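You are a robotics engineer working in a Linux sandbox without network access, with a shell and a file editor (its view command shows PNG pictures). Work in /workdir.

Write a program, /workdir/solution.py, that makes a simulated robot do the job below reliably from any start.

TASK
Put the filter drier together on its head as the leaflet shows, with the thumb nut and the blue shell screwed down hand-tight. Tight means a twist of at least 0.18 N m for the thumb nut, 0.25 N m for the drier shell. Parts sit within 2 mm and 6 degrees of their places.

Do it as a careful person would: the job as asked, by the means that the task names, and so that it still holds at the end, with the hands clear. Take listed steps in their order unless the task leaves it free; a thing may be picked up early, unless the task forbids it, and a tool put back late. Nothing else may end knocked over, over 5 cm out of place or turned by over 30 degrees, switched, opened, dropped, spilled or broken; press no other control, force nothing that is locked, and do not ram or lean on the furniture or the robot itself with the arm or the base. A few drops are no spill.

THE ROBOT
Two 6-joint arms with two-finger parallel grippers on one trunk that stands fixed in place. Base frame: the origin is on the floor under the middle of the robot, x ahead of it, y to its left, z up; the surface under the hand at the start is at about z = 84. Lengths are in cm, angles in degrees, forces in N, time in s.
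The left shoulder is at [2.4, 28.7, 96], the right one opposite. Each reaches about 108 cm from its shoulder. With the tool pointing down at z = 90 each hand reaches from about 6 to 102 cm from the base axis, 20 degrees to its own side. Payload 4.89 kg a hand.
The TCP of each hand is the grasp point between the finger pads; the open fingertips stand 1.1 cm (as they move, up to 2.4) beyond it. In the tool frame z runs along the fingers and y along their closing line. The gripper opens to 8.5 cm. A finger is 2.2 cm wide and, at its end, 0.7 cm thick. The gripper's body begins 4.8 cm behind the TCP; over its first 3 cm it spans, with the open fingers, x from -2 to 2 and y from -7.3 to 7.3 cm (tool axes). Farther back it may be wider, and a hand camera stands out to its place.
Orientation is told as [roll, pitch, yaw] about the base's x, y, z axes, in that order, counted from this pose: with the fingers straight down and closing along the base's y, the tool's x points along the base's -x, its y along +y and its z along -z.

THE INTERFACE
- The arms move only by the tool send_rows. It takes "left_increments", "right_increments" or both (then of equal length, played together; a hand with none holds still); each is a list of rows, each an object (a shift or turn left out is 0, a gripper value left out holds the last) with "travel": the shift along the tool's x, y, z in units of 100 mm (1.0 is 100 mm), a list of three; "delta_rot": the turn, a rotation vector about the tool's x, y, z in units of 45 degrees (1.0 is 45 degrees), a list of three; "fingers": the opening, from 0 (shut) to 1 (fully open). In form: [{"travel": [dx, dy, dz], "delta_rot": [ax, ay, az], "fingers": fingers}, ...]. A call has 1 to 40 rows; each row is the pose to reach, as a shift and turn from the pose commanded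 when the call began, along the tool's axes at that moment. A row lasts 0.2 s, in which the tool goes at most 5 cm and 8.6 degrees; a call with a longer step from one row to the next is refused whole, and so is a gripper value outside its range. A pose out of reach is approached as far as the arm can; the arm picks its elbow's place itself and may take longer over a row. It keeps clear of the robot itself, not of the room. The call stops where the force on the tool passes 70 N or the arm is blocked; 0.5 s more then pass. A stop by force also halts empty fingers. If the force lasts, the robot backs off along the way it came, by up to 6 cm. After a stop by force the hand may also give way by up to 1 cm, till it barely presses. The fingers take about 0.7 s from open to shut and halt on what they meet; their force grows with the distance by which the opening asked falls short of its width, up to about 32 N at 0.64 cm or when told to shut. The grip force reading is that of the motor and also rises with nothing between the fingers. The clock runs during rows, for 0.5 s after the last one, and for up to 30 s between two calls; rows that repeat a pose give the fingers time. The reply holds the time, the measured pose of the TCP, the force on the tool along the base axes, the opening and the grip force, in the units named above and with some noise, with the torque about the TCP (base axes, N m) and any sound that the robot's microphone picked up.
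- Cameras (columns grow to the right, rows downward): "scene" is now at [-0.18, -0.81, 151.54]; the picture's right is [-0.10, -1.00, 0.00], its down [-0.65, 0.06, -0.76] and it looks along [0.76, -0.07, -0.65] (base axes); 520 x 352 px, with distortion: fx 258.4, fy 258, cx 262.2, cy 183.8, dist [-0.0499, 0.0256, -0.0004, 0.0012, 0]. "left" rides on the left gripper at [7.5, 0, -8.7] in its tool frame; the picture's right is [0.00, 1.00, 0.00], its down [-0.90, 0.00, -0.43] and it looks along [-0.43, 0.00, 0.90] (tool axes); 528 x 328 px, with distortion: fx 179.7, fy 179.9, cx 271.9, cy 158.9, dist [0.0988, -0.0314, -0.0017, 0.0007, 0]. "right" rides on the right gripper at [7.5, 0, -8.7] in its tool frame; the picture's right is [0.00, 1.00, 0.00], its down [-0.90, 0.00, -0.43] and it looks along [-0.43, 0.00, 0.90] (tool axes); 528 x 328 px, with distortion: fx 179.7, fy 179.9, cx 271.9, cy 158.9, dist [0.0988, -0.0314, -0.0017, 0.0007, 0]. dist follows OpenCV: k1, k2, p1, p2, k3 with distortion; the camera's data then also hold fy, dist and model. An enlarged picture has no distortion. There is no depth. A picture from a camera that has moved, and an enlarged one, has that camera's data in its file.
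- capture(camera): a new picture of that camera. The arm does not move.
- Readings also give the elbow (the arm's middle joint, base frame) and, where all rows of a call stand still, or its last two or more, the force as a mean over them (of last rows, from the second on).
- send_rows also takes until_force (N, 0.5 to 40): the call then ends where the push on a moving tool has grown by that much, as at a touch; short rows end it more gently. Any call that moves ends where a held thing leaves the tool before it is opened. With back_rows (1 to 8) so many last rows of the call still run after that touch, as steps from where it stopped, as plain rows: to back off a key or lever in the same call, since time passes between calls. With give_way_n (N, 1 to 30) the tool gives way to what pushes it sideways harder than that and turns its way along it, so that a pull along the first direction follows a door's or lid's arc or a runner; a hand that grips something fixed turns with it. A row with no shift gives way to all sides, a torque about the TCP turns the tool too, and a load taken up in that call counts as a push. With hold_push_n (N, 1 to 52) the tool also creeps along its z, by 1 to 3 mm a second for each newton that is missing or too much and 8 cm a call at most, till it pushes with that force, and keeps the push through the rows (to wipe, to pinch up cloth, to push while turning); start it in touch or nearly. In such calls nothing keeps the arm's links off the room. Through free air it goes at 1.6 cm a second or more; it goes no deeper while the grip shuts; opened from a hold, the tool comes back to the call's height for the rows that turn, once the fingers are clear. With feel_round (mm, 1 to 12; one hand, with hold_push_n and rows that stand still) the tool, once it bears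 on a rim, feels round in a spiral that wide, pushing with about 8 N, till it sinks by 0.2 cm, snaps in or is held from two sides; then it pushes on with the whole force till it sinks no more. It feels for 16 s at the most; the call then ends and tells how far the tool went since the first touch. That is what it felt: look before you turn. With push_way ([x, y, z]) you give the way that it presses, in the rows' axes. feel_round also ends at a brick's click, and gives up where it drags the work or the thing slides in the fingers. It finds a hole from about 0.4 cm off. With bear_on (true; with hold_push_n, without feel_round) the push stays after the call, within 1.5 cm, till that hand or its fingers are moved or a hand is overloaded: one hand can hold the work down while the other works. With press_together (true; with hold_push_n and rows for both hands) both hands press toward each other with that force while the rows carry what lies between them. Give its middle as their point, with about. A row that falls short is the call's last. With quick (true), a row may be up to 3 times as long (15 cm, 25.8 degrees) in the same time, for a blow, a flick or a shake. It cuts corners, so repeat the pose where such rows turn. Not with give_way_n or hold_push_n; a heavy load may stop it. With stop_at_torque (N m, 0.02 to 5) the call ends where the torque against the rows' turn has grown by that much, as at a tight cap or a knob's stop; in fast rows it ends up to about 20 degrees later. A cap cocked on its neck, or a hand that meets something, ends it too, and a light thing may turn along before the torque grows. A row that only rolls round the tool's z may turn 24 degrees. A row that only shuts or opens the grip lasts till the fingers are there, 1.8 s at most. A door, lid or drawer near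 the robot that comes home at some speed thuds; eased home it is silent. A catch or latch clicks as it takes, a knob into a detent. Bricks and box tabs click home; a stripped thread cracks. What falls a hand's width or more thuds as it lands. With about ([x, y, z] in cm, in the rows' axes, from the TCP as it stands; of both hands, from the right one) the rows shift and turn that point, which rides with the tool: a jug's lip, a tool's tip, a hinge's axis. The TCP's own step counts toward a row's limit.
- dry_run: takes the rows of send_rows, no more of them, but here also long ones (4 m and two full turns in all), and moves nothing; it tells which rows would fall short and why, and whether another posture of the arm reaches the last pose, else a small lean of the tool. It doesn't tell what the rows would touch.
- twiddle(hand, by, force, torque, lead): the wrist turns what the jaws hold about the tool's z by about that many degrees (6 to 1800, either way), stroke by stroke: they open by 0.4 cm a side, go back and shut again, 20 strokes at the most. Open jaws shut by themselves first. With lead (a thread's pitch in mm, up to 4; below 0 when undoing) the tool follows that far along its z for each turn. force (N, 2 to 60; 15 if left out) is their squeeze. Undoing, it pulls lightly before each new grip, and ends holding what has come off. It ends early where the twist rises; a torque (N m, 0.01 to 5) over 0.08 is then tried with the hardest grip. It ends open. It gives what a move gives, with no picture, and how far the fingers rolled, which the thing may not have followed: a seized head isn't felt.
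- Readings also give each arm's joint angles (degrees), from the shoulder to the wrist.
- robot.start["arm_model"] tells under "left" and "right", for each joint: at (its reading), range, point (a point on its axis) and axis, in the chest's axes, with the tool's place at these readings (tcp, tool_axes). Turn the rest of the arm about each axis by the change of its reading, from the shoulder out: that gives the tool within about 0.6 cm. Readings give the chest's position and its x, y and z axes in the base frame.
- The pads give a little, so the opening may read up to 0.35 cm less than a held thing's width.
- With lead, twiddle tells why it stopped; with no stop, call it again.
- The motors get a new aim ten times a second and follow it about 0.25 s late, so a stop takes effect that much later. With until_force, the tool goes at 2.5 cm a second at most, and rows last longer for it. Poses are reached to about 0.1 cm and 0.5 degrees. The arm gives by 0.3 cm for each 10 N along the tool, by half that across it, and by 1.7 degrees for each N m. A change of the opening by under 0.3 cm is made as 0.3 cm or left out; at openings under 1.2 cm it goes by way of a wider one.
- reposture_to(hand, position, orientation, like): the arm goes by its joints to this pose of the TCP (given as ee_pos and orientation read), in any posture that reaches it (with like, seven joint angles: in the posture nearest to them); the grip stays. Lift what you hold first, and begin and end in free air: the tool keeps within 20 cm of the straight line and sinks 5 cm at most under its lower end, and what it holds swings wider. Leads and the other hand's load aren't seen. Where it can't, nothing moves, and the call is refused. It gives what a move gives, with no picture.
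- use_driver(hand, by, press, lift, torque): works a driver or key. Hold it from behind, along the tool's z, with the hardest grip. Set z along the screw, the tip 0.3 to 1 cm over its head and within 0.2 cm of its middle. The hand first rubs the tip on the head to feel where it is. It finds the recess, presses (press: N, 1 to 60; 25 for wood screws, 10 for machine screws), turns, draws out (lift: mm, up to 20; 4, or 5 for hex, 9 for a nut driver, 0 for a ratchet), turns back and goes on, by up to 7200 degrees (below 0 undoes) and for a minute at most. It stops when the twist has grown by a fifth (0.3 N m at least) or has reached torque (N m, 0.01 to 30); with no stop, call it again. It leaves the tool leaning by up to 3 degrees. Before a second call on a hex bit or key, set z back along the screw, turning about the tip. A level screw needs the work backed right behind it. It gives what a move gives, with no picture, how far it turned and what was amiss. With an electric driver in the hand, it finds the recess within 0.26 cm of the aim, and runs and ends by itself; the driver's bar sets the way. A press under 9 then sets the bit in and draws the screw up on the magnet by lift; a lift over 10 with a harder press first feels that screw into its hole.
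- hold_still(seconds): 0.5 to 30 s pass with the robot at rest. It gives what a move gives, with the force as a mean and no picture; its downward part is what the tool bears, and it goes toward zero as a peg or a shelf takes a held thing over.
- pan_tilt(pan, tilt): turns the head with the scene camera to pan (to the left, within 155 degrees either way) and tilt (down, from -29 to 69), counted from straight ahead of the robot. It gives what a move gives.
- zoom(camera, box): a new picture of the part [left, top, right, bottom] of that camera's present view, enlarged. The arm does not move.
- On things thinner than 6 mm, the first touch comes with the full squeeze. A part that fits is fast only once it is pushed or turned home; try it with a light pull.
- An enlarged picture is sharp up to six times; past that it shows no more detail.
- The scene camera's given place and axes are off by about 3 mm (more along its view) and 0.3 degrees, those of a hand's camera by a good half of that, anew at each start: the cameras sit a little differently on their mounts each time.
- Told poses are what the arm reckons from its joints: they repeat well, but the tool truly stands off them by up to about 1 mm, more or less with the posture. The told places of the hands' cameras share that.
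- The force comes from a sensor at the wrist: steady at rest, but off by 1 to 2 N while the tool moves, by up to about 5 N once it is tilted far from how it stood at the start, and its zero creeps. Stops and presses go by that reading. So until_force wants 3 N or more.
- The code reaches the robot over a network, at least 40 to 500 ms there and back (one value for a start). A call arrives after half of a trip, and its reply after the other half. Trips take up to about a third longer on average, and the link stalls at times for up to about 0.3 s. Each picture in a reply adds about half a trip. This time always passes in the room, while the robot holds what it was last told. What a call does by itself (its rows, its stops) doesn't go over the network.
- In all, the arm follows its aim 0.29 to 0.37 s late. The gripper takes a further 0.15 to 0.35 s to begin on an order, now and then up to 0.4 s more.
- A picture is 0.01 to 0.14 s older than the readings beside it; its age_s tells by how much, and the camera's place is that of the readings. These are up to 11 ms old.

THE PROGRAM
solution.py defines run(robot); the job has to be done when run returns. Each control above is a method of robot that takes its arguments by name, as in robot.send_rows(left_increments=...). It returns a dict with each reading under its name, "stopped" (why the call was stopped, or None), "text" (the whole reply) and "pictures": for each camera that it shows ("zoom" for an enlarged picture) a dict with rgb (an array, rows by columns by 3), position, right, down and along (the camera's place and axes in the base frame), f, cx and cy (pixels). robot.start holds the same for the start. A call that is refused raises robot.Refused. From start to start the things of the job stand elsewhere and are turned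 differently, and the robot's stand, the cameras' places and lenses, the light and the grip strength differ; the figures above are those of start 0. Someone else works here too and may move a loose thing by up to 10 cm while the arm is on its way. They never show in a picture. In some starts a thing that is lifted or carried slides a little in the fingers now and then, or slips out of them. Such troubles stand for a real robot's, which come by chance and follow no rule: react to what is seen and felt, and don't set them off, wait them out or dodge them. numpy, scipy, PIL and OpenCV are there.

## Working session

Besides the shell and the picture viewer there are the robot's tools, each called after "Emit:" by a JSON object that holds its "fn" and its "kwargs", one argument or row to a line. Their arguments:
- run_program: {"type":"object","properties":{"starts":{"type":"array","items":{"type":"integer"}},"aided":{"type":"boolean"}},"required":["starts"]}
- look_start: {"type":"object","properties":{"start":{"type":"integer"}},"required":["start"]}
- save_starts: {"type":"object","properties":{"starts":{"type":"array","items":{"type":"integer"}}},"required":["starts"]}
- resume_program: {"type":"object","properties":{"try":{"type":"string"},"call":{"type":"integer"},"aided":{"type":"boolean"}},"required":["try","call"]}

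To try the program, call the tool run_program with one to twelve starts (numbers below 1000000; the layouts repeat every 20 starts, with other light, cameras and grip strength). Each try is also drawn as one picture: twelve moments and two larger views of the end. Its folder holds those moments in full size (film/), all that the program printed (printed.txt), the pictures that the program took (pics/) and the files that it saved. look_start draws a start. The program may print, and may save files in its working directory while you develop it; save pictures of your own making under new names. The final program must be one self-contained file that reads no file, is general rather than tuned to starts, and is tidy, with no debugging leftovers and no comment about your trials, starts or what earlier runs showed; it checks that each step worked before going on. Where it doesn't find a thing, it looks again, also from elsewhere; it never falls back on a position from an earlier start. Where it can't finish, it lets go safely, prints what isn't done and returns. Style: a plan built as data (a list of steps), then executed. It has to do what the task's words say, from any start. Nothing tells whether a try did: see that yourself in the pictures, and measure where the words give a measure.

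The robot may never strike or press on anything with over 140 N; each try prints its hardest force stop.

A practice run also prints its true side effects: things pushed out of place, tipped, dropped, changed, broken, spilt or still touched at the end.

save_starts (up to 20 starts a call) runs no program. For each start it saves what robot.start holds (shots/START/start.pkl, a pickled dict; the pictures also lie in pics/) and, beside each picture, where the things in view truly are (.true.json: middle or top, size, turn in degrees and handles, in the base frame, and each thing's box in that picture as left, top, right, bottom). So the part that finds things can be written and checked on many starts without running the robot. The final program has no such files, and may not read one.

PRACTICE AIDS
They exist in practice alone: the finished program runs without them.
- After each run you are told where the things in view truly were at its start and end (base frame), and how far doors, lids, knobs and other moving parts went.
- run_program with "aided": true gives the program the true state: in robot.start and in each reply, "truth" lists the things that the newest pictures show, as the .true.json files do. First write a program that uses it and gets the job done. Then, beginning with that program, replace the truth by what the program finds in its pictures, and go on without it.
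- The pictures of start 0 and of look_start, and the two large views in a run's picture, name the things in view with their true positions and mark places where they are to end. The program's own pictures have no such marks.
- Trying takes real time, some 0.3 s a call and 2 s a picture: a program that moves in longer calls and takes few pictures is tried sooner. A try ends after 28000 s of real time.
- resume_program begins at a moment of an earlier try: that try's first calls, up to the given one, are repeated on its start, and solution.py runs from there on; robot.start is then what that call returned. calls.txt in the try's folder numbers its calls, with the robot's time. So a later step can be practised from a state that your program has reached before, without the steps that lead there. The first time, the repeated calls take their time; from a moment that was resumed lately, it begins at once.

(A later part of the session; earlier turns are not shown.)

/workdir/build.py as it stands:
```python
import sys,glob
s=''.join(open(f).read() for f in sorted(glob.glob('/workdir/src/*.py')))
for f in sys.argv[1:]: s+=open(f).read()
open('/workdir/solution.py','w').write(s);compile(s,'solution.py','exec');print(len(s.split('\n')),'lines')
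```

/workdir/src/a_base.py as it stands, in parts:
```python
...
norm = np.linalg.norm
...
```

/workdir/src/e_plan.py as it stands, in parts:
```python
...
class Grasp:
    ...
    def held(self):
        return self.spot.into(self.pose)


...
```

```bash
cd /workdir && cat src/f_job.py src/g_look.py src/h_run.py dev_aided.py
```

```text
# ---------------------------------------------------------------- the job

TOUCH = 4.0             # N
TWIST_RESERVE = 1.5     # parts are tightened to so many times the least twist


class Job:
    def __init__(self, robot):
        self.robot = robot
        self.arms = [Arm(robot, "left"), Arm(robot, "right")]
        self.scene = Camera(robot)
        self.cameras = {arm: Camera(robot, arm) for arm in self.arms}
        self.room = Room()
        self.rods = {}          # where each arm, by its own reckoning, finds the rod
        self.fitted = []

    # ------------------------------------------------------------ moving

    def travel(self, arm, goal):
        for other in self.arms:
            if other is not arm and self.room.head is not None:
                self.park(other)
        self.drive(arm, goal)

    def drive(self, arm, goal):
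        load = arm.held and arm.held.part
        stopped = arm.play(route(arm, goal, self.room.obstacles(without=load)))
        self.check_hold(arm)
        if stopped:
            raise Setback(f"the {arm.side} arm was stopped on its way: {stopped}")

    def park(self, arm):
        """Up and out to its own side, where it hides nothing."""
        goal = Pose(np.array([27.0, -50.0, 118.0]) * arm.linkage.mirror, FINGERS_DOWN)
        if norm(arm.pose.p - goal.p) > 2:
            self.drive(arm, goal)

    def park_both(self):
        for arm in self.arms:
            self.park(arm)

    def check_hold(self, arm):
        if arm.held and not arm.holds(arm.held.part):
            part, arm.held = arm.held.part, None
            raise Setback(f"the {part.name} slipped out of the fingers")

    # ------------------------------------------------------------ taking and putting

    def pick_up(self, part):
        """Takes a part and returns the arm that holds it."""
        spot = self.find(part)
        for _ in range(4):
            arm, grasp = self.plan_grasp(spot)
            arm.grip(grasp.opening)
            self.travel(arm, grasp.pose.backed(HOVER))
            planned, spot = spot, self.look_at(arm, spot)
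            if spot is None:
                raise Setback(f"the {part.name} is no longer where it was seen")
            self.room.spots[part] = spot
            if norm(spot.centre - planned.centre) < 1.2 and abs(spot.axis @ planned.axis) > 0.97:
                break
        else:
            raise Setback(f"the {part.name} does not stay in one place")
        grasp = min(grasps(spot, self.room), key=lambda g: norm(g.pose.R - grasp.pose.R))
        arm.line(grasp.pose.backed(HOVER), 1.0)
        if arm.line(grasp.pose.backed(0.6), 0.5, until_force=TOUCH):
            arm.line(grasp.pose.backed(HOVER))
            raise Setback(f"the fingers met something on the way to the {part.name}")
        arm.settle(grasp.pose.backed(0.4), grasp.held.centre)
        arm.line(arm.aim.backed(-0.4), 0.15, until_force=TOUCH)
        arm.grip(0)
        if not arm.holds(part):
            arm.grip(grasp.opening)
            arm.line(grasp.pose.backed(HOVER))
            raise Setback(f"the fingers did not close on the {part.name}")
        arm.held = grasp.held
        del self.room.spots[part]
        arm.line(arm.aim.shifted(4 * UP), 1.0)
        self.check_hold(arm)
        return arm

    def plan_grasp(self, spot):
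        obstacles = self.room.obstacles(without=spot.part)
        options = reachable_grasps(self.arms, spot, self.room, obstacles)
        arm, grasp = choose_grasp(options, lambda arm, held: berth_on_head(arm, held, self.room, obstacles)[0])
        if arm is None:
            raise Setback(f"no hand can take the {spot.part.name} where it lies")
        return arm, grasp

    def over_rod(self, arm, z, near):
        """The pose, turned least from `near`, that has the held part's middle on the rod at height z."""
        R = swing(near.R @ arm.held.axis, UP) @ near.R
        return Pose(at_height(self.rods[arm], z) - R @ arm.held.centre, R)

    def lower_onto_head(self, arm):
        part = arm.held.part
        self.look_in_hand(arm)
        _, berth = berth_on_head(arm, arm.held, self.room, self.room.obstacles(without=part))
        if berth is None:
            raise Setback(f"the {part.name} cannot be put on as it is held")
        self.travel(arm, self.over_rod(arm, staging_height(part), berth))
        for _ in range(3):
            self.look_in_hand(arm)
            entry = ROD_TOP + 0.4 + part.height / 2
            arm.settle(self.over_rod(arm, entry, arm.pose), arm.held.centre)
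            self.check_hold(arm)
            if self.sink(arm, entry, release_height(arm.held)):
                break
            arm.line(arm.aim.shifted((staging_height(part) - self.held_height(arm)) * UP), 1.0)
            self.check_hold(arm)
        else:
            raise Setback(f"the {part.name} does not go over the rod")
        self.let_go(arm)

    @staticmethod
    def held_height(arm):
        return arm.pose.point(arm.held.centre)[2]

    def sink(self, arm, start, end):
        """Lowers the held part, slowly where it may meet something. True when it got down."""
        top = arm.aim
        legs = [(start - 1.2, 0.15), (end + 1.0, 0.5), (end - 0.15, 0.15)]
        for z, step in legs:
            if z < self.held_height(arm) - 0.2 and z >= end - 0.15:
                stopped = arm.line(top.shifted((z - start) * UP), step, until_force=TOUCH + 1)
                self.check_hold(arm)
                if stopped:
                    break
        return self.held_height(arm) < end + 0.3

    def let_go(self, arm):
        part = arm.held.part
        self.room.spots[part] = arm.held.out_of(arm.pose)
        arm.held = None
        arm.grip(release_opening(part))
        arm.line(arm.aim.backed(HOVER), 1.0)

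    # ------------------------------------------------------------ the steps

    def put_on(self, part):
        arm = self.pick_up(part)
        self.lower_onto_head(arm)
        self.check_on_head(arm, part, part.rest)
        self.fitted.append(part)

    def upright_over_rod(self, z, opening):
        """The arm and pose best fit to work straight down on the rod's axis."""
        obstacles = self.room.obstacles()
        options = []
        for arm, yaw in product(self.rods, range(0, 360, 30)):
            pose = Pose(at_height(self.rods[arm], z), tool_axes(yaw))
            cost = obstacles.cost(arm, pose.backed(4.5), opening)
            if cost < np.inf:
                away = norm(arm.pose.p - pose.p) / 100
                options.append((cost + away + abs(arm.linkage.solve(pose.backed(4.5))[5]) / 200, arm, pose))
        if not options:
            raise Setback("no hand reaches straight down onto the head")
        return min(options, key=lambda option: option[0])[1:]

    def screw_down(self, part):
        top = self.room.spots[part].centre[2] + part.height / 2
        z = top - (part.height - 0.25 if part is NUT else 3.3) + fingertip(part.width)
        arm, pose = self.upright_over_rod(z, release_opening(part))
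        arm.grip(release_opening(part))
        self.travel(arm, pose.backed(4.5))
        arm.settle(pose.backed(3.8))
        if arm.line(arm.aim.backed(-3.8), 0.5, until_force=TOUCH):
            raise Setback(f"the fingers met something beside the {part.name}")
        arm.settle(pose)
        for _ in range(5):
            stopped = arm.twiddle(by=1800, lead=part.pitch, torque=TWIST_RESERVE * part.tight)
            if stopped:
                break
        arm.line(arm.aim.backed(4.5), 1.0)
        if not stopped or "twist" not in stopped:
            raise Setback(f"the {part.name} does not come tight")
        self.check_on_head(arm, part, part.home)

    def recover(self):
        for arm in self.arms:
            if arm.held:
                raise RuntimeError("held")
            if arm.opening < 0.3:
                arm.grip(2.0)

    # ------------------------------------------------------------ looking

    def calibration_poses(self, arm):
        """Poses over the head that differ as much as they can."""
        obstacles = self.room.obstacles()
        poses = [Pose(at_height(self.room.head, ROD_TOP + 4.5), tool_axes(yaw, tilt))
                 for yaw, tilt in product(range(0, 360, 30), (0, 30, -25))]
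        poses = [pose for pose in poses if obstacles.cost(arm, pose, FULL_OPENING) < 1.0]
        chosen = sorted(poses, key=lambda pose: (round(pose.R[2, 2], 2), -abs(arm.linkage.solve(pose)[5])))[:1]
        while len(chosen) < min(5, len(poses)):
            chosen.append(max(poses, key=lambda pose: min(
                norm(pose.R - other.R) + norm(pose.R[:, 2] - other.R[:, 2]) for other in chosen)))
        return sorted(chosen, key=lambda pose: arm.linkage.solve(pose)[5])


# ---------------------------------------------------------------- the plan

@dataclass
class Step:
    title: str
    action: str
    arguments: tuple = ()
    attempts: int = 6


PLAN = [
    Step("find the head", "find_head"),
    Step("measure the head with the hand cameras", "calibrate"),
    Step("put the sealing ring on", "put_on", (RING,)),
    Step("put the strainer on", "put_on", (STRAINER,)),
    Step("put the desiccant core on", "put_on", (CORE,)),
    Step("put the thumb nut on", "put_on", (NUT,)),
    Step("screw the thumb nut down", "screw_down", (NUT,)),
    Step("put the shell on", "put_on", (SHELL,)),
    Step("screw the shell down", "screw_down", (SHELL,)),
    Step("take the hands clear", "park_both"),
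]


def attempt(job, step):
    """Carries a step out, trying again after a setback. True when it is done."""
    for _ in range(step.attempts):
        try:
            getattr(job, step.action)(*step.arguments)
            return True
        except (Setback, job.robot.Refused) as setback:
            print(f"{step.title}: {setback}")
            job.recover()
    return False


def run(robot):
    job = Job(robot)
    for index, step in enumerate(PLAN):
        if not attempt(job, step):
            print("Not done: " + "; ".join(left.title for left in PLAN[index:]))
            return
    print("The filter drier is assembled and tight.")


# ======== development overlay: true state instead of vision, pictures logged
import json as _json, pickle as _pickle
_LOG=[];_TRUTH={}
class _Spy:
    def __init__(s,robot): s._r=robot;s.start=robot.start;s.Refused=robot.Refused;s.n=0;s.time=0;s.last=robot.start;s._t(robot.start)
    def _t(s,rep):
        t=rep.get('truth') or []
        t=t if isinstance(t,list) else t.get('things',[])
        s.fresh={x['name']:x for x in t};_TRUTH.update(s.fresh)
    def __getattr__(s,k):
        def call(**kw):
            rep=getattr(s._r,k)(**kw);s.n+=1;s.time=rep.get('time',s.time)
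            if rep.get('pictures'):
                s._t(rep)
                for name,p in rep['pictures'].items():
                    _LOG.append(dict(n=s.n,tag=s.tag,cam=kw['camera'],kind=k,png=cv2.imencode('.png',p['rgb'])[1],meta={a:b for a,b in p.items() if a!='rgb'},truth=dict(_TRUTH),fresh=list(s.fresh),extra=s.extra,
                      arms={a.side:(a.pose.p,a.pose.R,a.opening,a.held and (a.held.part.name,a.held.centre,a.held.axis)) for a in _JOB[0].arms}))
            elif rep.get('stopped') or 'sound' in rep['text'] or 'hear' in rep['text']:
                print(f'   [{s.n} t={s.time}] {k}:',(rep.get('stopped') or '')[:70],[l for l in rep['text'].split('\n') if not l.startswith(('left','right','chest','head','time','stopped'))])
            return rep
        return call
    tag='';extra=None
_JOB=[]
def _spot(part,hint=None):
    t=_TRUTH[part.name];c=np.array(t['centre'],float)
    if t['tilt']<25 or t['tilt']>155: ax=UP
    elif part is SHELL and hint is not None: ax=hint
    else: ax=heading(float(t['yaw']))
    if part is not SHELL and t['tilt']<3 and c[2]<BENCH+part.height/2+.15: c[2]=BENCH+part.height/2
    return Spot(part,c,ax)
def _find_head(s):
    s.park_both();s.robot.tag='scene';s.scene.capture()
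    s.room.head=np.array(_TRUTH['vice jaw']['centre'])*[1,1,0]+[19,-39,BENCH]
    h=s.room.head;d=h-s.scene.last.place
    s.robot.pan_tilt(pan=float(bearing(d)),tilt=float(np.degrees(np.arctan2(-d[2],norm(d[:2])))));s.scene.capture()
    s.robot.tag='head';s.scene.zoom(drum(h+5*UP,UP,7,10,3))
    s.room.stand=np.array(_TRUTH['sealing ring']['centre'])
    s.room.clutter=np.vstack([slab(h+[26,15,z],0,(1,22),2) for z in range(0,27,2)]+[slab(h+[28,-47,z],-20,(10,9),3) for z in range(0,28,3)]+[slab(h+[-16,39,z],0,(9,8),2) for z in (3,6,9)])
    _survey(s,True)
def _survey(s,tiles=False):
    s.park_both();s.robot.tag='survey';s.scene.capture()
    if tiles:
        for dx,dy in product((-12,12),(-17,17)): s.scene.zoom(slab(s.room.head+[dx,dy,0],0,(14,19),10))
    for p in PARTS:
        if p not in s.fitted: s.room.spots[p]=_spot(p)
def _calibrate(s):
    for arm in s.arms:
        s.robot.tag='calib'
        poses=s.calibration_poses(arm);print(arm.side,'calib poses',len(poses))
        for pose in poses:
            s.travel(arm,pose);s.cameras[arm].zoom(drum(at_height(s.room.head,BOSS_TOP),UP,3.6,1,2))
        s.rods[arm]=s.room.head
def _find(s,part):
    _survey(s,tiles=part is NUT);return s.room.spots[part]
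def _look_at(s,arm,spot):
    s.robot.tag='look '+spot.part.name;s.robot.extra=(spot.centre,spot.axis)
    s.cameras[arm].close_up(spot,2.0);n=_spot(spot.part)
    print(f'  look {spot.part.name} {arm.side} t={s.robot.time} n={s.robot.n}',n.centre,'tilt',round(angle_between(arm.pose.R[:,2],-UP)),'q',arm.joints)
    if spot.part.name not in s.robot.fresh or norm(n.centre-spot.centre)>2.5: print('  MOVED',spot.centre,n.centre);return None
    return n
def _look_in_hand(s,arm):
    g=arm.held.out_of(arm.pose);s.robot.tag='hand '+g.part.name;s.robot.extra=(g.centre,g.axis)
    s.cameras[arm].close_up(g,1.0);t=_TRUTH[g.part.name]
    n=Spot(g.part,np.array(t['centre'],float),g.axis).into(arm.pose)
    print('  in hand',g.part.name,'shift',(n.centre-arm.held.centre).round(2),'tilt',t['tilt'],'exp',round(angle_between(g.axis,UP)),'open',arm.opening,'q',arm.joints)
    arm.held=n
def _check_on_head(s,arm,part,z):
    g=s.room.seat(part,z);s.robot.tag='seat '+part.name;s.robot.extra=(g.centre,g.axis)
    s.cameras[arm].close_up(g,1.5);t=_TRUTH[part.name]
    print('  on head',part.name,np.round(t['centre']-g.centre,2),t['tilt'],'t',s.robot.time)
    if norm(t['centre']-g.centre)>.3: raise Setback('not seated')
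    s.room.spots[part]=g
Job.find_head=_find_head;Job.calibrate=_calibrate;Job.find=_find;Job.look_at=_look_at;Job.look_in_hand=_look_in_hand;Job.check_on_head=_check_on_head
_init=Job.__init__
def _init2(s,robot): _init(s,robot);_JOB[:]=[s]
Job.__init__=_init2
_run=run
def run(robot):
    np.set_printoptions(suppress=True,precision=2)
    try: _run(_Spy(robot))
    except Exception:
        import traceback;print(traceback.format_exc()[-700:])
    finally: _pickle.dump(dict(log=_LOG,head=_JOB[0].room.head),open('log.pkl','wb'))
```

```bash
cd /workdir && sed -i 's/np.array(\[27.0, -50.0, 118.0\])/np.array([36.0, -50.0, 120.0])/' src/f_job.py && python3 build.py dev_aided.py
```

```text
1017 lines
```

Emit:
{"fn": "run_program", "kwargs": {
  "starts": [0],
  "aided": true
}}

```text
start 0: the program ran to its end; ended at 576 s after 181 calls; force stops 0; side effects: none; picture: runs/012_start0/film.png
truly, at the start (base frame, cm): sealing ring middle [66.7, 0.8, 85.7], turned -87.0 degrees; strainer middle [85.0, 1.5, 84.6], turned -39.0 degrees; desiccant core middle [82.1, 15.4, 87.0], turned -147.0 degrees; thumb nut middle [73.8, 0.4, 84.7], turned -122.0 degrees; drier shell middle [61.8, -19.7, 86.9], turned -116.0 degrees; vice jaw middle [56.0, 26.0, 91.0], slid to 0.0 (shut 0.0, open 8.0); vice screw bar middle [48.5, 26.0, 88.6], turned to 0.0 degrees (shut 0.0, open 200.0); left carton flap middle [91.3, -52.5, 108.1], turned to 100.0 degrees (shut 0.0, open 190.0)
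truly, at the end (base frame, cm): sealing ring middle [75.0, -13.0, 87.8], turned -101.0 degrees; strainer middle [75.0, -13.0, 89.6], turned -55.0 degrees; desiccant core middle [75.0, -13.0, 93.2], turned -161.0 degrees; thumb nut middle [75.0, -13.0, 96.8], turned -95.0 degrees; drier shell middle [75.0, -13.0, 93.4], turned -165.0 degrees; vice screw bar middle [48.5, 26.0, 88.6], turned to 0.0 degrees (shut 0.0, open 200.0); vice jaw middle [56.0, 26.0, 91.0], slid to 0.0 (shut 0.0, open 8.0)
truly, parts that move: vice jaw slides from 0 (shut) to 80 (open) mm: 0 at the start, 0 to 0 on the way, 0 at the end; vice screw bar turns from 0 (shut) to 200 (open) degrees: 0 at the start, 0 to 0 on the way, 0 at the end; left carton flap turns from 0 (shut) to 190 (open) degrees: 100 at the start, 100 to 100 on the way, 100 at the end; back carton flap turns from 0 (shut) to 190 (open) degrees: 104 at the start, 104 to 104 on the way, 104 at the end
left calib poses 5
right calib poses 5
  look sealing ring left t=74.8 n=39 [66.7  0.8 85.7] tilt 28 q [  9.3  28.2  92.7 125.6  62.6  10.5]
  in hand sealing ring shift [-0.07 -0.08 -0.16] tilt 3 exp 0 open 0.67 q [ 11.7  30.6  91.3 127.8  62.8  13.3]
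  in hand sealing ring shift [0.03 0.02 0.01] tilt 4 exp 0 open 0.67 q [19.8 51.  39.1 92.6 62.   5.6]
  on head sealing ring [0. 0. 0.] 0 t 106.7
  look strainer left t=121.1 n=64 [85.   1.5 84.6] tilt 20 q [ 18.9  46.4  64.1 130.5  91.2   3.8]
  in hand strainer shift [-0.05 -0.02 -0.  ] tilt 0 exp 0 open 4.27 q [ 18.8  50.1  59.7 129.8  91.1   3.7]
  in hand strainer shift [-0.04  0.01 -0.03] tilt 0 exp 0 open 4.27 q [ 29.8  44.9  51.3 115.9  89.9  -0.1]
  on head strainer [0. 0. 0.] 0 t 151.5
  look desiccant core right t=166.3 n=87 [82.1 15.4 87. ] tilt 20 q [ 28.9  56.3  41.2 117.8  89.7  -1. ]
  in hand desiccant core shift [-0.09 -0.08  0.02] tilt 0 exp 0 open 4.2 q [ 28.9  61.2  34.3 115.7  89.7  -0.9]
  in hand desiccant core shift [ 0.05 -0.02 -0.01] tilt 0 exp 0 open 4.2 q [ 12.1  24.2  80.7 125.   88.8  -2.9]
  on head desiccant core [0. 0. 0.] 0 t 197.5
  look thumb nut right t=211.7 n=114 [73.8   0.4  84.65] tilt 0 q [ 22.4  46.   56.8 102.8  89.9  22.3]
  in hand thumb nut shift [ 0.03 -0.06 -0.01] tilt 0 exp 0 open 2.57 q [ 22.3  46.9  58.3 105.1  89.9  22.2]
  in hand thumb nut shift [ 0.09 -0.02  0.02] tilt 0 exp 0 open 2.57 q [12.6 35.5 60.3 95.7 90.2 -2.5]
   [128 t=233.4] send_rows: stopped in row 3 (right hand): the force on the tool changed by as muc []
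  on head thumb nut [0. 0. 0.] 0 t 237.1
   [141 t=414.3] twiddle: the twist at the wrist rose to the torque asked for ['fingers rolled: 201.0', 'strokes: 4']
  on head thumb nut [ 0.    0.   -0.05] 0 t 416.2
  look drier shell right t=428.2 n=148 [ 61.8 -19.7  86.9] tilt 45 q [-15.7  12.4 129.1 151.8  45.9 104.6]
  in hand drier shell shift [-0.01 -0.04 -0.03] tilt 90 exp 90 open 5.76 q [-10.3  16.4 125.8 157.5  47.2 111.8]
  in hand drier shell shift [ 0.05 -0.05  0.01] tilt 1 exp 0 open 5.76 q [ 11.8  19.7  98.4 163.1  87.9  -2.3]
   [164 t=460.2] send_rows: stopped in row 9 (right hand): the force on the tool changed by as muc []
  on head drier shell [0. 0. 0.] 0 t 463.8
   [178 t=569.1] twiddle: the twist at the wrist rose to the torque asked for ['fingers rolled: 38.0', 'strokes: 2']
  on head drier shell [ 0.    0.   -0.05] 0 t 571.0
The filter drier is assembled and tight.
```

View /workdir/runs/012_start0/film.png

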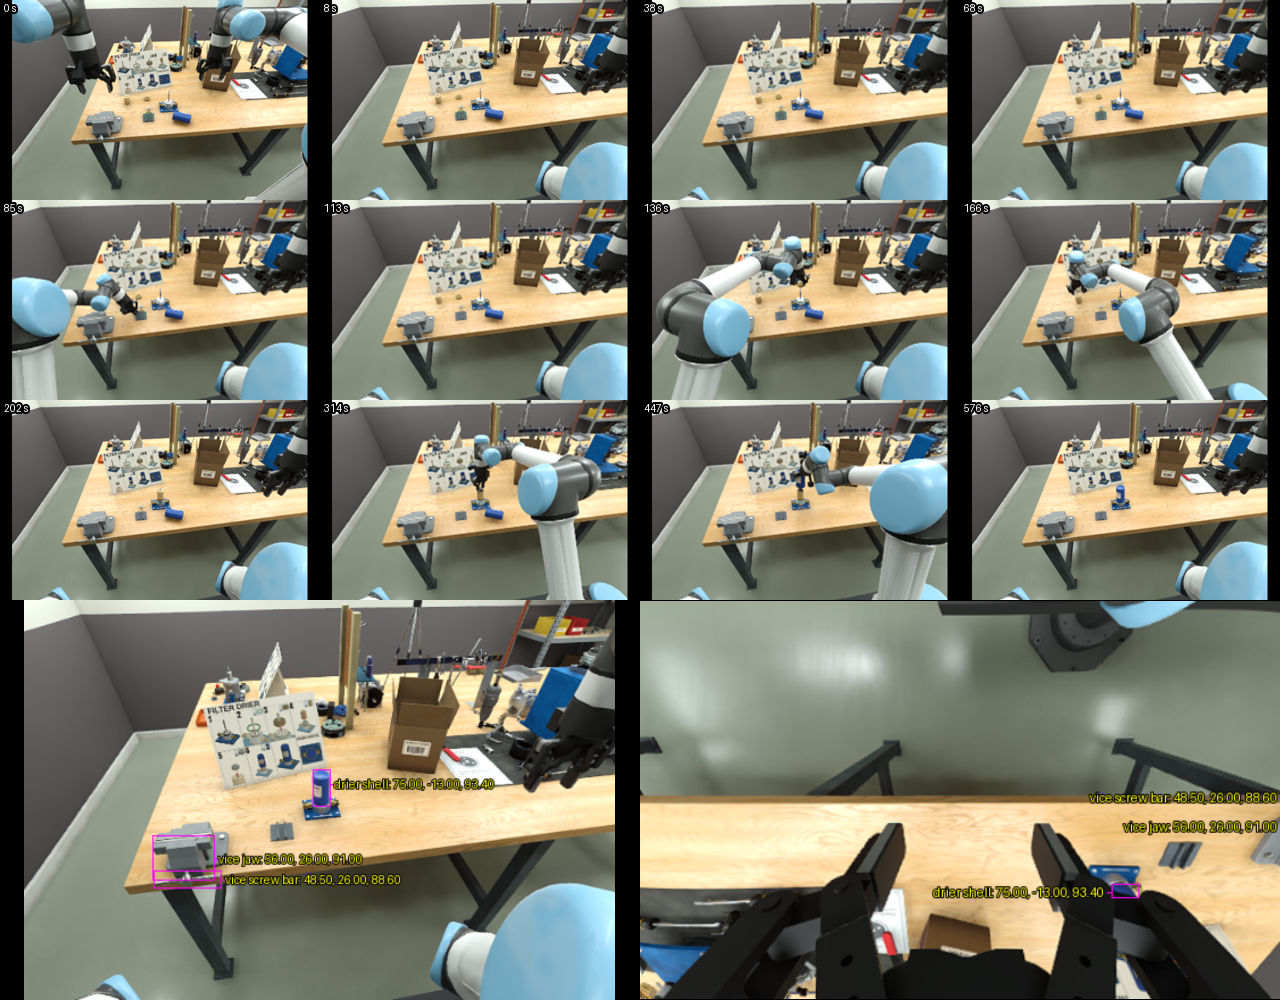

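```bash
cd /workdir && python3 - <<'E'
import re
s=open('dev_aided.py').read()
# quieter output: keep details in a file
s=s.replace("_LOG=[];_TRUTH={}","_LOG=[];_TRUTH={}\n_F=open('detail.txt','w')\ndef _p(*a): print(*a,file=_F,flush=True)")
s=s.replace("print(f'   [{s.n}","_p(f'   [{s.n}").replace(";print(arm.side,'calib",";_p(arm.side,'calib").replace("print(f'  look","_p(f'  look").replace("    print('  in hand'","    (print if norm(n.centre-arm.held.centre)>.25 else _p)('  in hand'").replace("print('  on head'","_p('  on head'")
open('dev_aided.py','w').write(s)
E
python3 build.py dev_aided.py; ls -la runs/012_start0; du -sh runs/012_start0
```

```text
1019 lines
total 13276
drwxr-xr-x  4 agent agent     4096 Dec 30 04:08 .
drwxr-xr-x 13 agent agent     4096 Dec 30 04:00 ..
-rw-r--r--  1 agent agent     3577 Jan  1  1970 calls.txt
drwxr-xr-x  2 agent agent     4096 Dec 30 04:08 film
-rw-r--r--  1 agent agent  1494958 Jan  1  1970 film.png
-rw-r--r--  1 agent agent 12028588 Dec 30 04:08 log.pkl
drwxr-xr-x  2 agent agent     4096 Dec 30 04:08 pics
-rw-r--r--  1 agent agent     2446 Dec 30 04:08 printed.txt
-rw-r--r--  1 agent agent    44169 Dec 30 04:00 solution.py
29M	runs/012_start0
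```

Emit:
{"fn": "run_program", "kwargs": {
  "starts": [1,2,3,4,5,6,7,8,9,10],
  "aided": true
}}

```text
start 1: the program ran to its end; ended at 141 s after 65 calls; force stops 0; side effects: none; picture: runs/013_start1/film.png
truly, at the start (base frame, cm): sealing ring middle [51.0, 11.0, 85.7], turned -90.0 degrees; strainer middle [45.8, -2.7, 84.6], turned -153.0 degrees; desiccant core middle [43.5, 17.9, 87.0], turned -75.0 degrees; thumb nut middle [56.7, -15.7, 84.7], turned 154.0 degrees; drier shell middle [72.3, -22.5, 86.9], turned -137.0 degrees; left carton flap middle [76.3, -42.5, 108.1], turned to 100.0 degrees (shut 0.0, open 190.0); vice jaw middle [41.0, 36.0, 91.0], slid to 0.0 (shut 0.0, open 8.0); vice screw bar middle [33.5, 36.0, 88.6], turned to 0.0 degrees (shut 0.0, open 200.0); back carton flap middle [93.1, -37.3, 108.1], turned to 104.0 degrees (shut 0.0, open 190.0)
truly, at the end (base frame, cm): sealing ring middle [60.0, -3.0, 88.5], turned -104.0 degrees; strainer middle [45.8, -2.7, 84.6], turned -153.0 degrees; desiccant core middle [43.5, 17.9, 87.0], turned -75.0 degrees; thumb nut middle [56.7, -15.7, 84.7], turned 154.0 degrees; drier shell middle [72.3, -22.5, 86.9], turned -137.0 degrees; vice jaw middle [41.0, 36.0, 91.0], slid to 0.0 (shut 0.0, open 8.0); vice screw bar middle [33.5, 36.0, 88.6], turned to 0.0 degrees (shut 0.0, open 200.0); left carton flap middle [76.3, -42.5, 108.1], turned to 100.0 degrees (shut 0.0, open 190.0)
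truly, parts that move: left carton flap turns from 0 (shut) to 190 (open) degrees: 100 at the start, 100 to 100 on the way, 100 at the end; vice jaw slides from 0 (shut) to 80 (open) mm: 0 at the start, 0 to 0 on the way, 0 at the end; vice screw bar turns from 0 (shut) to 200 (open) degrees: 0 at the start, 0 to 0 on the way, 0 at the end; back carton flap turns from 0 (shut) to 190 (open) degrees: 104 at the start, 104 to 104 on the way, 104 at the end
put the sealing ring on: not seated
put the sealing ring on: no hand can take the sealing ring where it lies
put the sealing ring on: no hand can take the sealing ring where it lies
put the sealing ring on: no hand can take the sealing ring where it lies
put the sealing ring on: no hand can take the sealing ring where it lies
put the sealing ring on: no hand can take the sealing ring where it lies
Not done: put the sealing ring on; put the strainer on; put the desiccant core on; put the thumb nut on; screw the thumb nut down; put the shell on; screw the shell down; take the hands clear

start 2: the program ran to its end; ended at 341 s after 167 calls; force stops 0; side effects: none; picture: runs/013_start2/film.png
truly, at the start (base frame, cm): sealing ring middle [51.2, 15.5, 85.7], turned -91.0 degrees; strainer middle [53.3, -17.6, 84.6], turned -47.0 degrees; desiccant core middle [47.5, -1.5, 87.0], turned 90.0 degrees; thumb nut middle [61.7, 15.9, 84.7], turned -177.0 degrees; drier shell middle [41.3, 10.0, 86.9], turned -53.0 degrees; left carton flap middle [76.3, -37.5, 108.1], turned to 100.0 degrees (shut 0.0, open 190.0); vice jaw middle [41.0, 41.0, 91.0], slid to 0.0 (shut 0.0, open 8.0); vice screw bar middle [33.5, 41.0, 88.6], turned to 0.0 degrees (shut 0.0, open 200.0); back carton flap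 middle [93.1, -32.3, 108.1], turned to 104.0 degrees (shut 0.0, open 190.0)
truly, at the end (base frame, cm): sealing ring middle [60.0, 2.0, 87.8], turned -106.0 degrees; strainer middle [60.0, 2.0, 89.6], turned -62.0 degrees; desiccant core middle [48.8, 2.8, 86.1], turned 90.0 degrees; thumb nut middle [61.7, 15.9, 84.7], turned -177.0 degrees; drier shell middle [41.3, 10.0, 86.9], turned -53.0 degrees; leaflet middle [86.3, 0.1, 97.3], turned -84.0 degrees; left carton flap middle [76.3, -37.5, 108.1], turned to 100.0 degrees (shut 0.0, open 190.0); vice jaw middle [41.0, 41.0, 91.0], slid to 0.0 (shut 0.0, open 8.0)
truly, parts that move: left carton flap turns from 0 (shut) to 190 (open) degrees: 100 at the start, 100 to 100 on the way, 100 at the end; vice jaw slides from 0 (shut) to 80 (open) mm: 0 at the start, 0 to 0 on the way, 0 at the end; vice screw bar turns from 0 (shut) to 200 (open) degrees: 0 at the start, 0 to 0 on the way, 0 at the end; back carton flap turns from 0 (shut) to 190 (open) degrees: 104 at the start, 104 to 104 on the way, 104 at the end
put the desiccant core on: the desiccant core slipped out of the fingers
put the desiccant core on: the fingers did not close on the desiccant core
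put the desiccant core on: the fingers did not close on the desiccant core
put the desiccant core on: the fingers did not close on the desiccant core
put the desiccant core on: the fingers did not close on the desiccant core
put the desiccant core on: the fingers did not close on the desiccant core
Not done: put the desiccant core on; put the thumb nut on; screw the thumb nut down; put the shell on; screw the shell down; take the hands clear

start 3: the program ran to its end; ended at 115 s after 62 calls; force stops 0; side effects: none; picture: runs/013_start3/film.png
truly, at the start (base frame, cm): sealing ring middle [66.0, 11.0, 85.7], turned -90.0 degrees; strainer middle [63.8, -0.7, 84.6], turned 90.0 degrees; desiccant core middle [80.6, 7.0, 87.0], turned -126.0 degrees; thumb nut middle [57.9, -3.5, 84.7], turned -177.0 degrees; drier shell middle [76.8, -13.6, 86.9], turned 157.0 degrees; vice jaw middle [56.0, 36.0, 91.0], slid to 0.0 (shut 0.0, open 8.0); vice screw bar middle [48.5, 36.0, 88.6], turned to 0.0 degrees (shut 0.0, open 200.0)
truly, at the end (base frame, cm): sealing ring middle [75.0, -3.0, 88.5], turned -105.0 degrees; strainer middle [63.8, -0.7, 84.6], turned 90.0 degrees; desiccant core middle [80.6, 7.0, 87.0], turned -126.0 degrees; thumb nut middle [57.9, -3.5, 84.7], turned -177.0 degrees; drier shell middle [76.8, -13.6, 86.9], turned 157.0 degrees; vice screw bar middle [48.5, 36.0, 88.6], turned to 0.0 degrees (shut 0.0, open 200.0); vice jaw middle [56.0, 36.0, 91.0], slid to 0.0 (shut 0.0, open 8.0)
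truly, parts that move: vice jaw slides from 0 (shut) to 80 (open) mm: 0 at the start, 0 to 0 on the way, 0 at the end; vice screw bar turns from 0 (shut) to 200 (open) degrees: 0 at the start, 0 to 0 on the way, 0 at the end; left carton flap turns from 0 (shut) to 190 (open) degrees: 100 at the start, 100 to 100 on the way, 100 at the end
put the sealing ring on: not seated
put the sealing ring on: no hand can take the sealing ring where it lies
put the sealing ring on: no hand can take the sealing ring where it lies
put the sealing ring on: no hand can take the sealing ring where it lies
put the sealing ring on: no hand can take the sealing ring where it lies
put the sealing ring on: no hand can take the sealing ring where it lies
Not done: put the sealing ring on; put the strainer on; put the desiccant core on; put the thumb nut on; screw the thumb nut down; put the shell on; screw the shell down; take the hands clear

start 4: the program ran to its end; ended at 631 s after 188 calls; force stops 0; side effects: none; picture: runs/013_start4/film.png
truly, at the start (base frame, cm): sealing ring middle [55.9, 5.8, 85.7], turned -93.0 degrees; strainer middle [52.3, -15.8, 84.6], turned 82.0 degrees; desiccant core middle [57.3, 16.7, 87.0], turned 136.0 degrees; thumb nut middle [54.4, -9.6, 84.7], turned 116.0 degrees; drier shell middle [76.9, 1.3, 86.9], turned 141.0 degrees; vice jaw middle [46.0, 31.0, 91.0], slid to 0.0 (shut 0.0, open 8.0); vice screw bar middle [38.5, 31.0, 88.6], turned to 0.0 degrees (shut 0.0, open 200.0); left carton flap middle [81.3, -47.5, 108.1], turned to 100.0 degrees (shut 0.0, open 190.0)
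truly, at the end (base frame, cm): sealing ring middle [65.0, -8.0, 87.8], turned -92.0 degrees; strainer middle [65.0, -8.0, 89.6], turned 37.0 degrees; desiccant core middle [65.0, -8.0, 93.2], turned 76.0 degrees; thumb nut middle [65.0, -8.0, 96.8], turned 131.0 degrees; drier shell middle [65.0, -8.0, 93.4], turned -164.0 degrees; vice jaw middle [46.0, 31.0, 91.0], slid to 0.0 (shut 0.0, open 8.0); vice screw bar middle [38.5, 31.0, 88.6], turned to 0.0 degrees (shut 0.0, open 200.0)
truly, parts that move: vice jaw slides from 0 (shut) to 80 (open) mm: 0 at the start, 0 to 0 on the way, 0 at the end; vice screw bar turns from 0 (shut) to 200 (open) degrees: 0 at the start, 0 to 0 on the way, 0 at the end; left carton flap turns from 0 (shut) to 190 (open) degrees: 100 at the start, 100 to 100 on the way, 100 at the end
The filter drier is assembled and tight.

start 5: the program ran to its end; ended at 94 s after 55 calls; force stops 0; side effects: none; picture: runs/013_start5/film.png
truly, at the start (base frame, cm): sealing ring middle [51.0, 21.0, 85.7], turned -90.0 degrees; strainer middle [48.8, 14.2, 84.6], turned -29.0 degrees; desiccant core middle [53.7, -2.7, 87.0], turned 18.0 degrees; thumb nut middle [47.0, 7.4, 84.7], turned 14.0 degrees; drier shell middle [51.8, -13.0, 86.9], turned 33.0 degrees; left carton flap middle [76.3, -32.5, 108.1], turned to 100.0 degrees (shut 0.0, open 190.0); vice jaw middle [41.0, 46.0, 91.0], slid to 0.0 (shut 0.0, open 8.0); vice screw bar middle [33.5, 46.0, 88.6], turned to 0.0 degrees (shut 0.0, open 200.0); back carton flap middle [93.1, -27.3, 108.1], turned to 104.0 degrees (shut 0.0, open 190.0); front carton flap middle [86.1, -46.8, 108.3], turned to 98.0 degrees (shut 0.0, open 190.0)
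truly, at the end (base frame, cm): sealing ring middle [47.5, 13.4, 85.0], turned 115.0 degrees; strainer middle [48.8, 14.2, 84.6], turned -29.0 degrees; desiccant core middle [53.7, -2.7, 87.0], turned 18.0 degrees; thumb nut middle [47.0, 7.4, 84.7], turned 14.0 degrees; drier shell middle [51.8, -13.0, 86.9], turned 33.0 degrees; vice jaw middle [41.0, 46.0, 91.0], slid to 0.0 (shut 0.0, open 8.0); vice screw bar middle [33.5, 46.0, 88.6], turned to 0.0 degrees (shut 0.0, open 200.0)
truly, parts that move: left carton flap turns from 0 (shut) to 190 (open) degrees: 100 at the start, 100 to 100 on the way, 100 at the end; vice jaw slides from 0 (shut) to 80 (open) mm: 0 at the start, 0 to 0 on the way, 0 at the end; vice screw bar turns from 0 (shut) to 200 (open) degrees: 0 at the start, 0 to 0 on the way, 0 at the end; back carton flap turns from 0 (shut) to 190 (open) degrees: 104 at the start, 104 to 104 on the way, 104 at the end; front carton flap turns from 0 (shut) to 190 (open) degrees: 98 at the start, 98 to 98 on the way, 98 at the end
put the sealing ring on: the sealing ring slipped out of the fingers
put the sealing ring on: no hand can take the sealing ring where it lies
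put the sealing ring on: no hand can take the sealing ring where it lies
put the sealing ring on: no hand can take the sealing ring where it lies
put the sealing ring on: no hand can take the sealing ring where it lies
put the sealing ring on: no hand can take the sealing ring where it lies
Not done: put the sealing ring on; put the strainer on; put the desiccant core on; put the thumb nut on; screw the thumb nut down; put the shell on; screw the shell down; take the hands clear

start 6: the program ran to its end; ended at 119 s after 64 calls; force stops 0; side effects: none; picture: runs/013_start6/film.png
truly, at the start (base frame, cm): sealing ring middle [61.0, 6.0, 85.7], turned -90.0 degrees; strainer middle [51.7, -2.5, 84.6], turned -78.0 degrees; desiccant core middle [60.1, -16.8, 87.0], turned -170.0 degrees; thumb nut middle [77.1, -16.9, 84.7], turned 13.0 degrees; drier shell middle [72.5, -29.2, 86.9], turned -56.0 degrees; left carton flap middle [86.3, -47.5, 108.1], turned to 100.0 degrees (shut 0.0, open 190.0); vice jaw middle [51.0, 31.0, 91.0], slid to 0.0 (shut 0.0, open 8.0); vice screw bar middle [43.5, 31.0, 88.6], turned to 0.0 degrees (shut 0.0, open 200.0); back carton flap middle [103.1, -42.3, 108.1], turned to 104.0 degrees (shut 0.0, open 190.0)
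truly, at the end (base frame, cm): sealing ring middle [70.0, -8.0, 88.5], turned -106.0 degrees; strainer middle [51.7, -2.5, 84.6], turned -78.0 degrees; desiccant core middle [60.1, -16.8, 87.0], turned -170.0 degrees; thumb nut middle [77.1, -16.9, 84.7], turned 13.0 degrees; drier shell middle [72.5, -29.2, 86.9], turned -56.0 degrees; vice screw bar middle [43.5, 31.0, 88.6], turned to 0.0 degrees (shut 0.0, open 200.0); vice jaw middle [51.0, 31.0, 91.0], slid to 0.0 (shut 0.0, open 8.0)
truly, parts that move: left carton flap turns from 0 (shut) to 190 (open) degrees: 100 at the start, 100 to 100 on the way, 100 at the end; vice jaw slides from 0 (shut) to 80 (open) mm: 0 at the start, 0 to 0 on the way, 0 at the end; vice screw bar turns from 0 (shut) to 200 (open) degrees: 0 at the start, 0 to 0 on the way, 0 at the end; back carton flap turns from 0 (shut) to 190 (open) degrees: 104 at the start, 104 to 104 on the way, 104 at the end
put the sealing ring on: not seated
put the sealing ring on: no hand can take the sealing ring where it lies
put the sealing ring on: no hand can take the sealing ring where it lies
put the sealing ring on: no hand can take the sealing ring where it lies
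put the sealing ring on: no hand can take the sealing ring where it lies
put the sealing ring on: no hand can take the sealing ring where it lies
Not done: put the sealing ring on; put the strainer on; put the desiccant core on; put the thumb nut on; screw the thumb nut down; put the shell on; screw the shell down; take the hands clear

start 7: the program ran to its end; ended at 603 s after 177 calls; force stops 0; side effects: none; picture: runs/013_start7/film.png
truly, at the start (base frame, cm): sealing ring middle [60.2, 16.3, 85.7], turned -89.0 degrees; strainer middle [75.0, 25.1, 84.6], turned 11.0 degrees; desiccant core middle [57.2, 2.2, 87.0], turned -94.0 degrees; thumb nut middle [69.1, 11.3, 84.7], turned -122.0 degrees; drier shell middle [58.8, -8.7, 86.9], turned -104.0 degrees; vice jaw middle [51.0, 41.0, 91.0], slid to 0.0 (shut 0.0, open 8.0); vice screw bar middle [43.5, 41.0, 88.6], turned to 0.0 degrees (shut 0.0, open 200.0)
truly, at the end (base frame, cm): sealing ring middle [70.0, 2.0, 87.8], turned -101.0 degrees; strainer middle [70.0, 2.0, 89.6], turned 86.0 degrees; desiccant core middle [70.0, 2.0, 93.2], turned -65.0 degrees; drier shell middle [70.0, 2.0, 93.4], turned 164.0 degrees; vice screw bar middle [43.5, 41.0, 88.6], turned to 0.0 degrees (shut 0.0, open 200.0); vice jaw middle [51.0, 41.0, 91.0], slid to 0.0 (shut 0.0, open 8.0)
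truly, parts that move: vice jaw slides from 0 (shut) to 80 (open) mm: 0 at the start, 0 to 0 on the way, 0 at the end; vice screw bar turns from 0 (shut) to 200 (open) degrees: 0 at the start, 0 to 0 on the way, 0 at the end; left carton flap turns from 0 (shut) to 190 (open) degrees: 100 at the start, 100 to 100 on the way, 100 at the end; back carton flap turns from 0 (shut) to 190 (open) degrees: 104 at the start, 104 to 104 on the way, 104 at the end
The filter drier is assembled and tight.

start 8: the program ran to its end; ended at 112 s after 63 calls; force stops 0; side effects: none; picture: runs/013_start8/film.png
truly, at the start (base frame, cm): sealing ring middle [71.0, 6.0, 85.7], turned -90.0 degrees; strainer middle [82.1, 17.8, 84.6], turned -131.0 degrees; desiccant core middle [88.6, -2.0, 87.0], turned 94.0 degrees; thumb nut middle [64.4, -4.4, 84.7], turned 122.0 degrees; drier shell middle [83.0, 5.6, 86.9], turned 176.0 degrees; vice jaw middle [61.0, 31.0, 91.0], slid to 0.0 (shut 0.0, open 8.0); vice screw bar middle [53.5, 31.0, 88.6], turned to 0.0 degrees (shut 0.0, open 200.0)
truly, at the end (base frame, cm): sealing ring middle [80.0, -8.0, 88.4], turned -74.0 degrees; strainer middle [82.1, 17.8, 84.6], turned -131.0 degrees; desiccant core middle [88.6, -2.0, 87.0], turned 94.0 degrees; thumb nut middle [64.4, -4.4, 84.7], turned 122.0 degrees; drier shell middle [83.0, 5.6, 86.9], turned 176.0 degrees; vice screw bar middle [53.5, 31.0, 88.6], turned to 0.0 degrees (shut 0.0, open 200.0); vice jaw middle [61.0, 31.0, 91.0], slid to 0.0 (shut 0.0, open 8.0)
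truly, parts that move: vice jaw slides from 0 (shut) to 80 (open) mm: 0 at the start, 0 to 0 on the way, 0 at the end; vice screw bar turns from 0 (shut) to 200 (open) degrees: 0 at the start, 0 to 0 on the way, 0 at the end; left carton flap turns from 0 (shut) to 190 (open) degrees: 100 at the start, 100 to 100 on the way, 100 at the end; back carton flap turns from 0 (shut) to 190 (open) degrees: 104 at the start, 104 to 104 on the way, 104 at the end
put the sealing ring on: not seated
put the sealing ring on: no hand can take the sealing ring where it lies
put the sealing ring on: no hand can take the sealing ring where it lies
put the sealing ring on: no hand can take the sealing ring where it lies
put the sealing ring on: no hand can take the sealing ring where it lies
put the sealing ring on: no hand can take the sealing ring where it lies
Not done: put the sealing ring on; put the strainer on; put the desiccant core on; put the thumb nut on; screw the thumb nut down; put the shell on; screw the shell down; take the hands clear

start 9: the program ran to its end; ended at 113 s after 61 calls; force stops 0; side effects: none; picture: runs/013_start9/film.png
truly, at the start (base frame, cm): sealing ring middle [51.3, 10.5, 85.7], turned -87.0 degrees; strainer middle [53.6, 20.3, 84.6], turned -124.0 degrees; desiccant core middle [67.2, 0.5, 87.0], turned 133.0 degrees; thumb nut middle [59.6, 7.1, 84.7], turned 113.0 degrees; drier shell middle [53.3, -13.5, 86.9], turned -42.0 degrees; vice jaw middle [41.0, 36.0, 91.0], slid to 0.0 (shut 0.0, open 8.0); vice screw bar middle [33.5, 36.0, 88.6], turned to 0.0 degrees (shut 0.0, open 200.0); left carton flap middle [76.3, -42.5, 108.1], turned to 100.0 degrees (shut 0.0, open 190.0)
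truly, at the end (base frame, cm): sealing ring middle [60.0, -3.0, 88.5], turned -100.0 degrees; strainer middle [53.6, 20.3, 84.6], turned -124.0 degrees; desiccant core middle [67.2, 0.5, 87.0], turned 133.0 degrees; thumb nut middle [59.6, 7.1, 84.7], turned 113.0 degrees; drier shell middle [53.3, -13.5, 86.9], turned -42.0 degrees; vice jaw middle [41.0, 36.0, 91.0], slid to 0.0 (shut 0.0, open 8.0); vice screw bar middle [33.5, 36.0, 88.6], turned to 0.0 degrees (shut 0.0, open 200.0); left carton flap middle [76.3, -42.5, 108.1], turned to 100.0 degrees (shut 0.0, open 190.0)
truly, parts that move: vice jaw slides from 0 (shut) to 80 (open) mm: 0 at the start, 0 to 0 on the way, 0 at the end; vice screw bar turns from 0 (shut) to 200 (open) degrees: 0 at the start, 0 to 0 on the way, 0 at the end; left carton flap turns from 0 (shut) to 190 (open) degrees: 100 at the start, 100 to 100 on the way, 100 at the end; back carton flap turns from 0 (shut) to 190 (open) degrees: 104 at the start, 104 to 104 on the way, 104 at the end
  in hand sealing ring shift [-0.02 -0.05 -0.31] tilt 6 exp 0 open 0.67 q [  3.9   8.9 121.6 132.3  62.    4.2]
put the sealing ring on: not seated
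put the sealing ring on: no hand can take the sealing ring where it lies
put the sealing ring on: no hand can take the sealing ring where it lies
put the sealing ring on: no hand can take the sealing ring where it lies
put the sealing ring on: no hand can take the sealing ring where it lies
put the sealing ring on: no hand can take the sealing ring where it lies
Not done: put the sealing ring on; put the strainer on; put the desiccant core on; put the thumb nut on; screw the thumb nut down; put the shell on; screw the shell down; take the hands clear

start 10: the program ran to its end; ended at 620 s after 180 calls; force stops 0; side effects: none; picture: runs/013_start10/film.png
truly, at the start (base frame, cm): sealing ring middle [51.0, 21.0, 85.7], turned -90.0 degrees; strainer middle [65.3, 25.1, 84.6], turned 146.0 degrees; desiccant core middle [47.5, 8.2, 87.0], turned -29.0 degrees; thumb nut middle [61.3, 17.1, 84.7], turned -61.0 degrees; drier shell middle [73.2, 12.9, 86.9], turned -133.0 degrees; vice jaw middle [41.0, 46.0, 91.0], slid to 0.0 (shut 0.0, open 8.0); vice screw bar middle [33.5, 46.0, 88.6], turned to 0.0 degrees (shut 0.0, open 200.0)
truly, at the end (base frame, cm): sealing ring middle [60.0, 7.0, 87.8], turned -103.0 degrees; strainer middle [60.0, 7.0, 89.6], turned 86.0 degrees; desiccant core middle [60.0, 7.0, 93.2], turned -44.0 degrees; thumb nut middle [60.0, 7.0, 96.8], turned -66.0 degrees; drier shell middle [60.0, 7.0, 93.4], turned 164.0 degrees; vice jaw middle [41.0, 46.0, 91.0], slid to 0.0 (shut 0.0, open 8.0); vice screw bar middle [33.5, 46.0, 88.6], turned to 0.0 degrees (shut 0.0, open 200.0)
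truly, parts that move: vice jaw slides from 0 (shut) to 80 (open) mm: 0 at the start, 0 to 0 on the way, 0 at the end; vice screw bar turns from 0 (shut) to 200 (open) degrees: 0 at the start, 0 to 0 on the way, 0 at the end; left carton flap turns from 0 (shut) to 190 (open) degrees: 100 at the start, 100 to 100 on the way, 100 at the end
The filter drier is assembled and tight.
```

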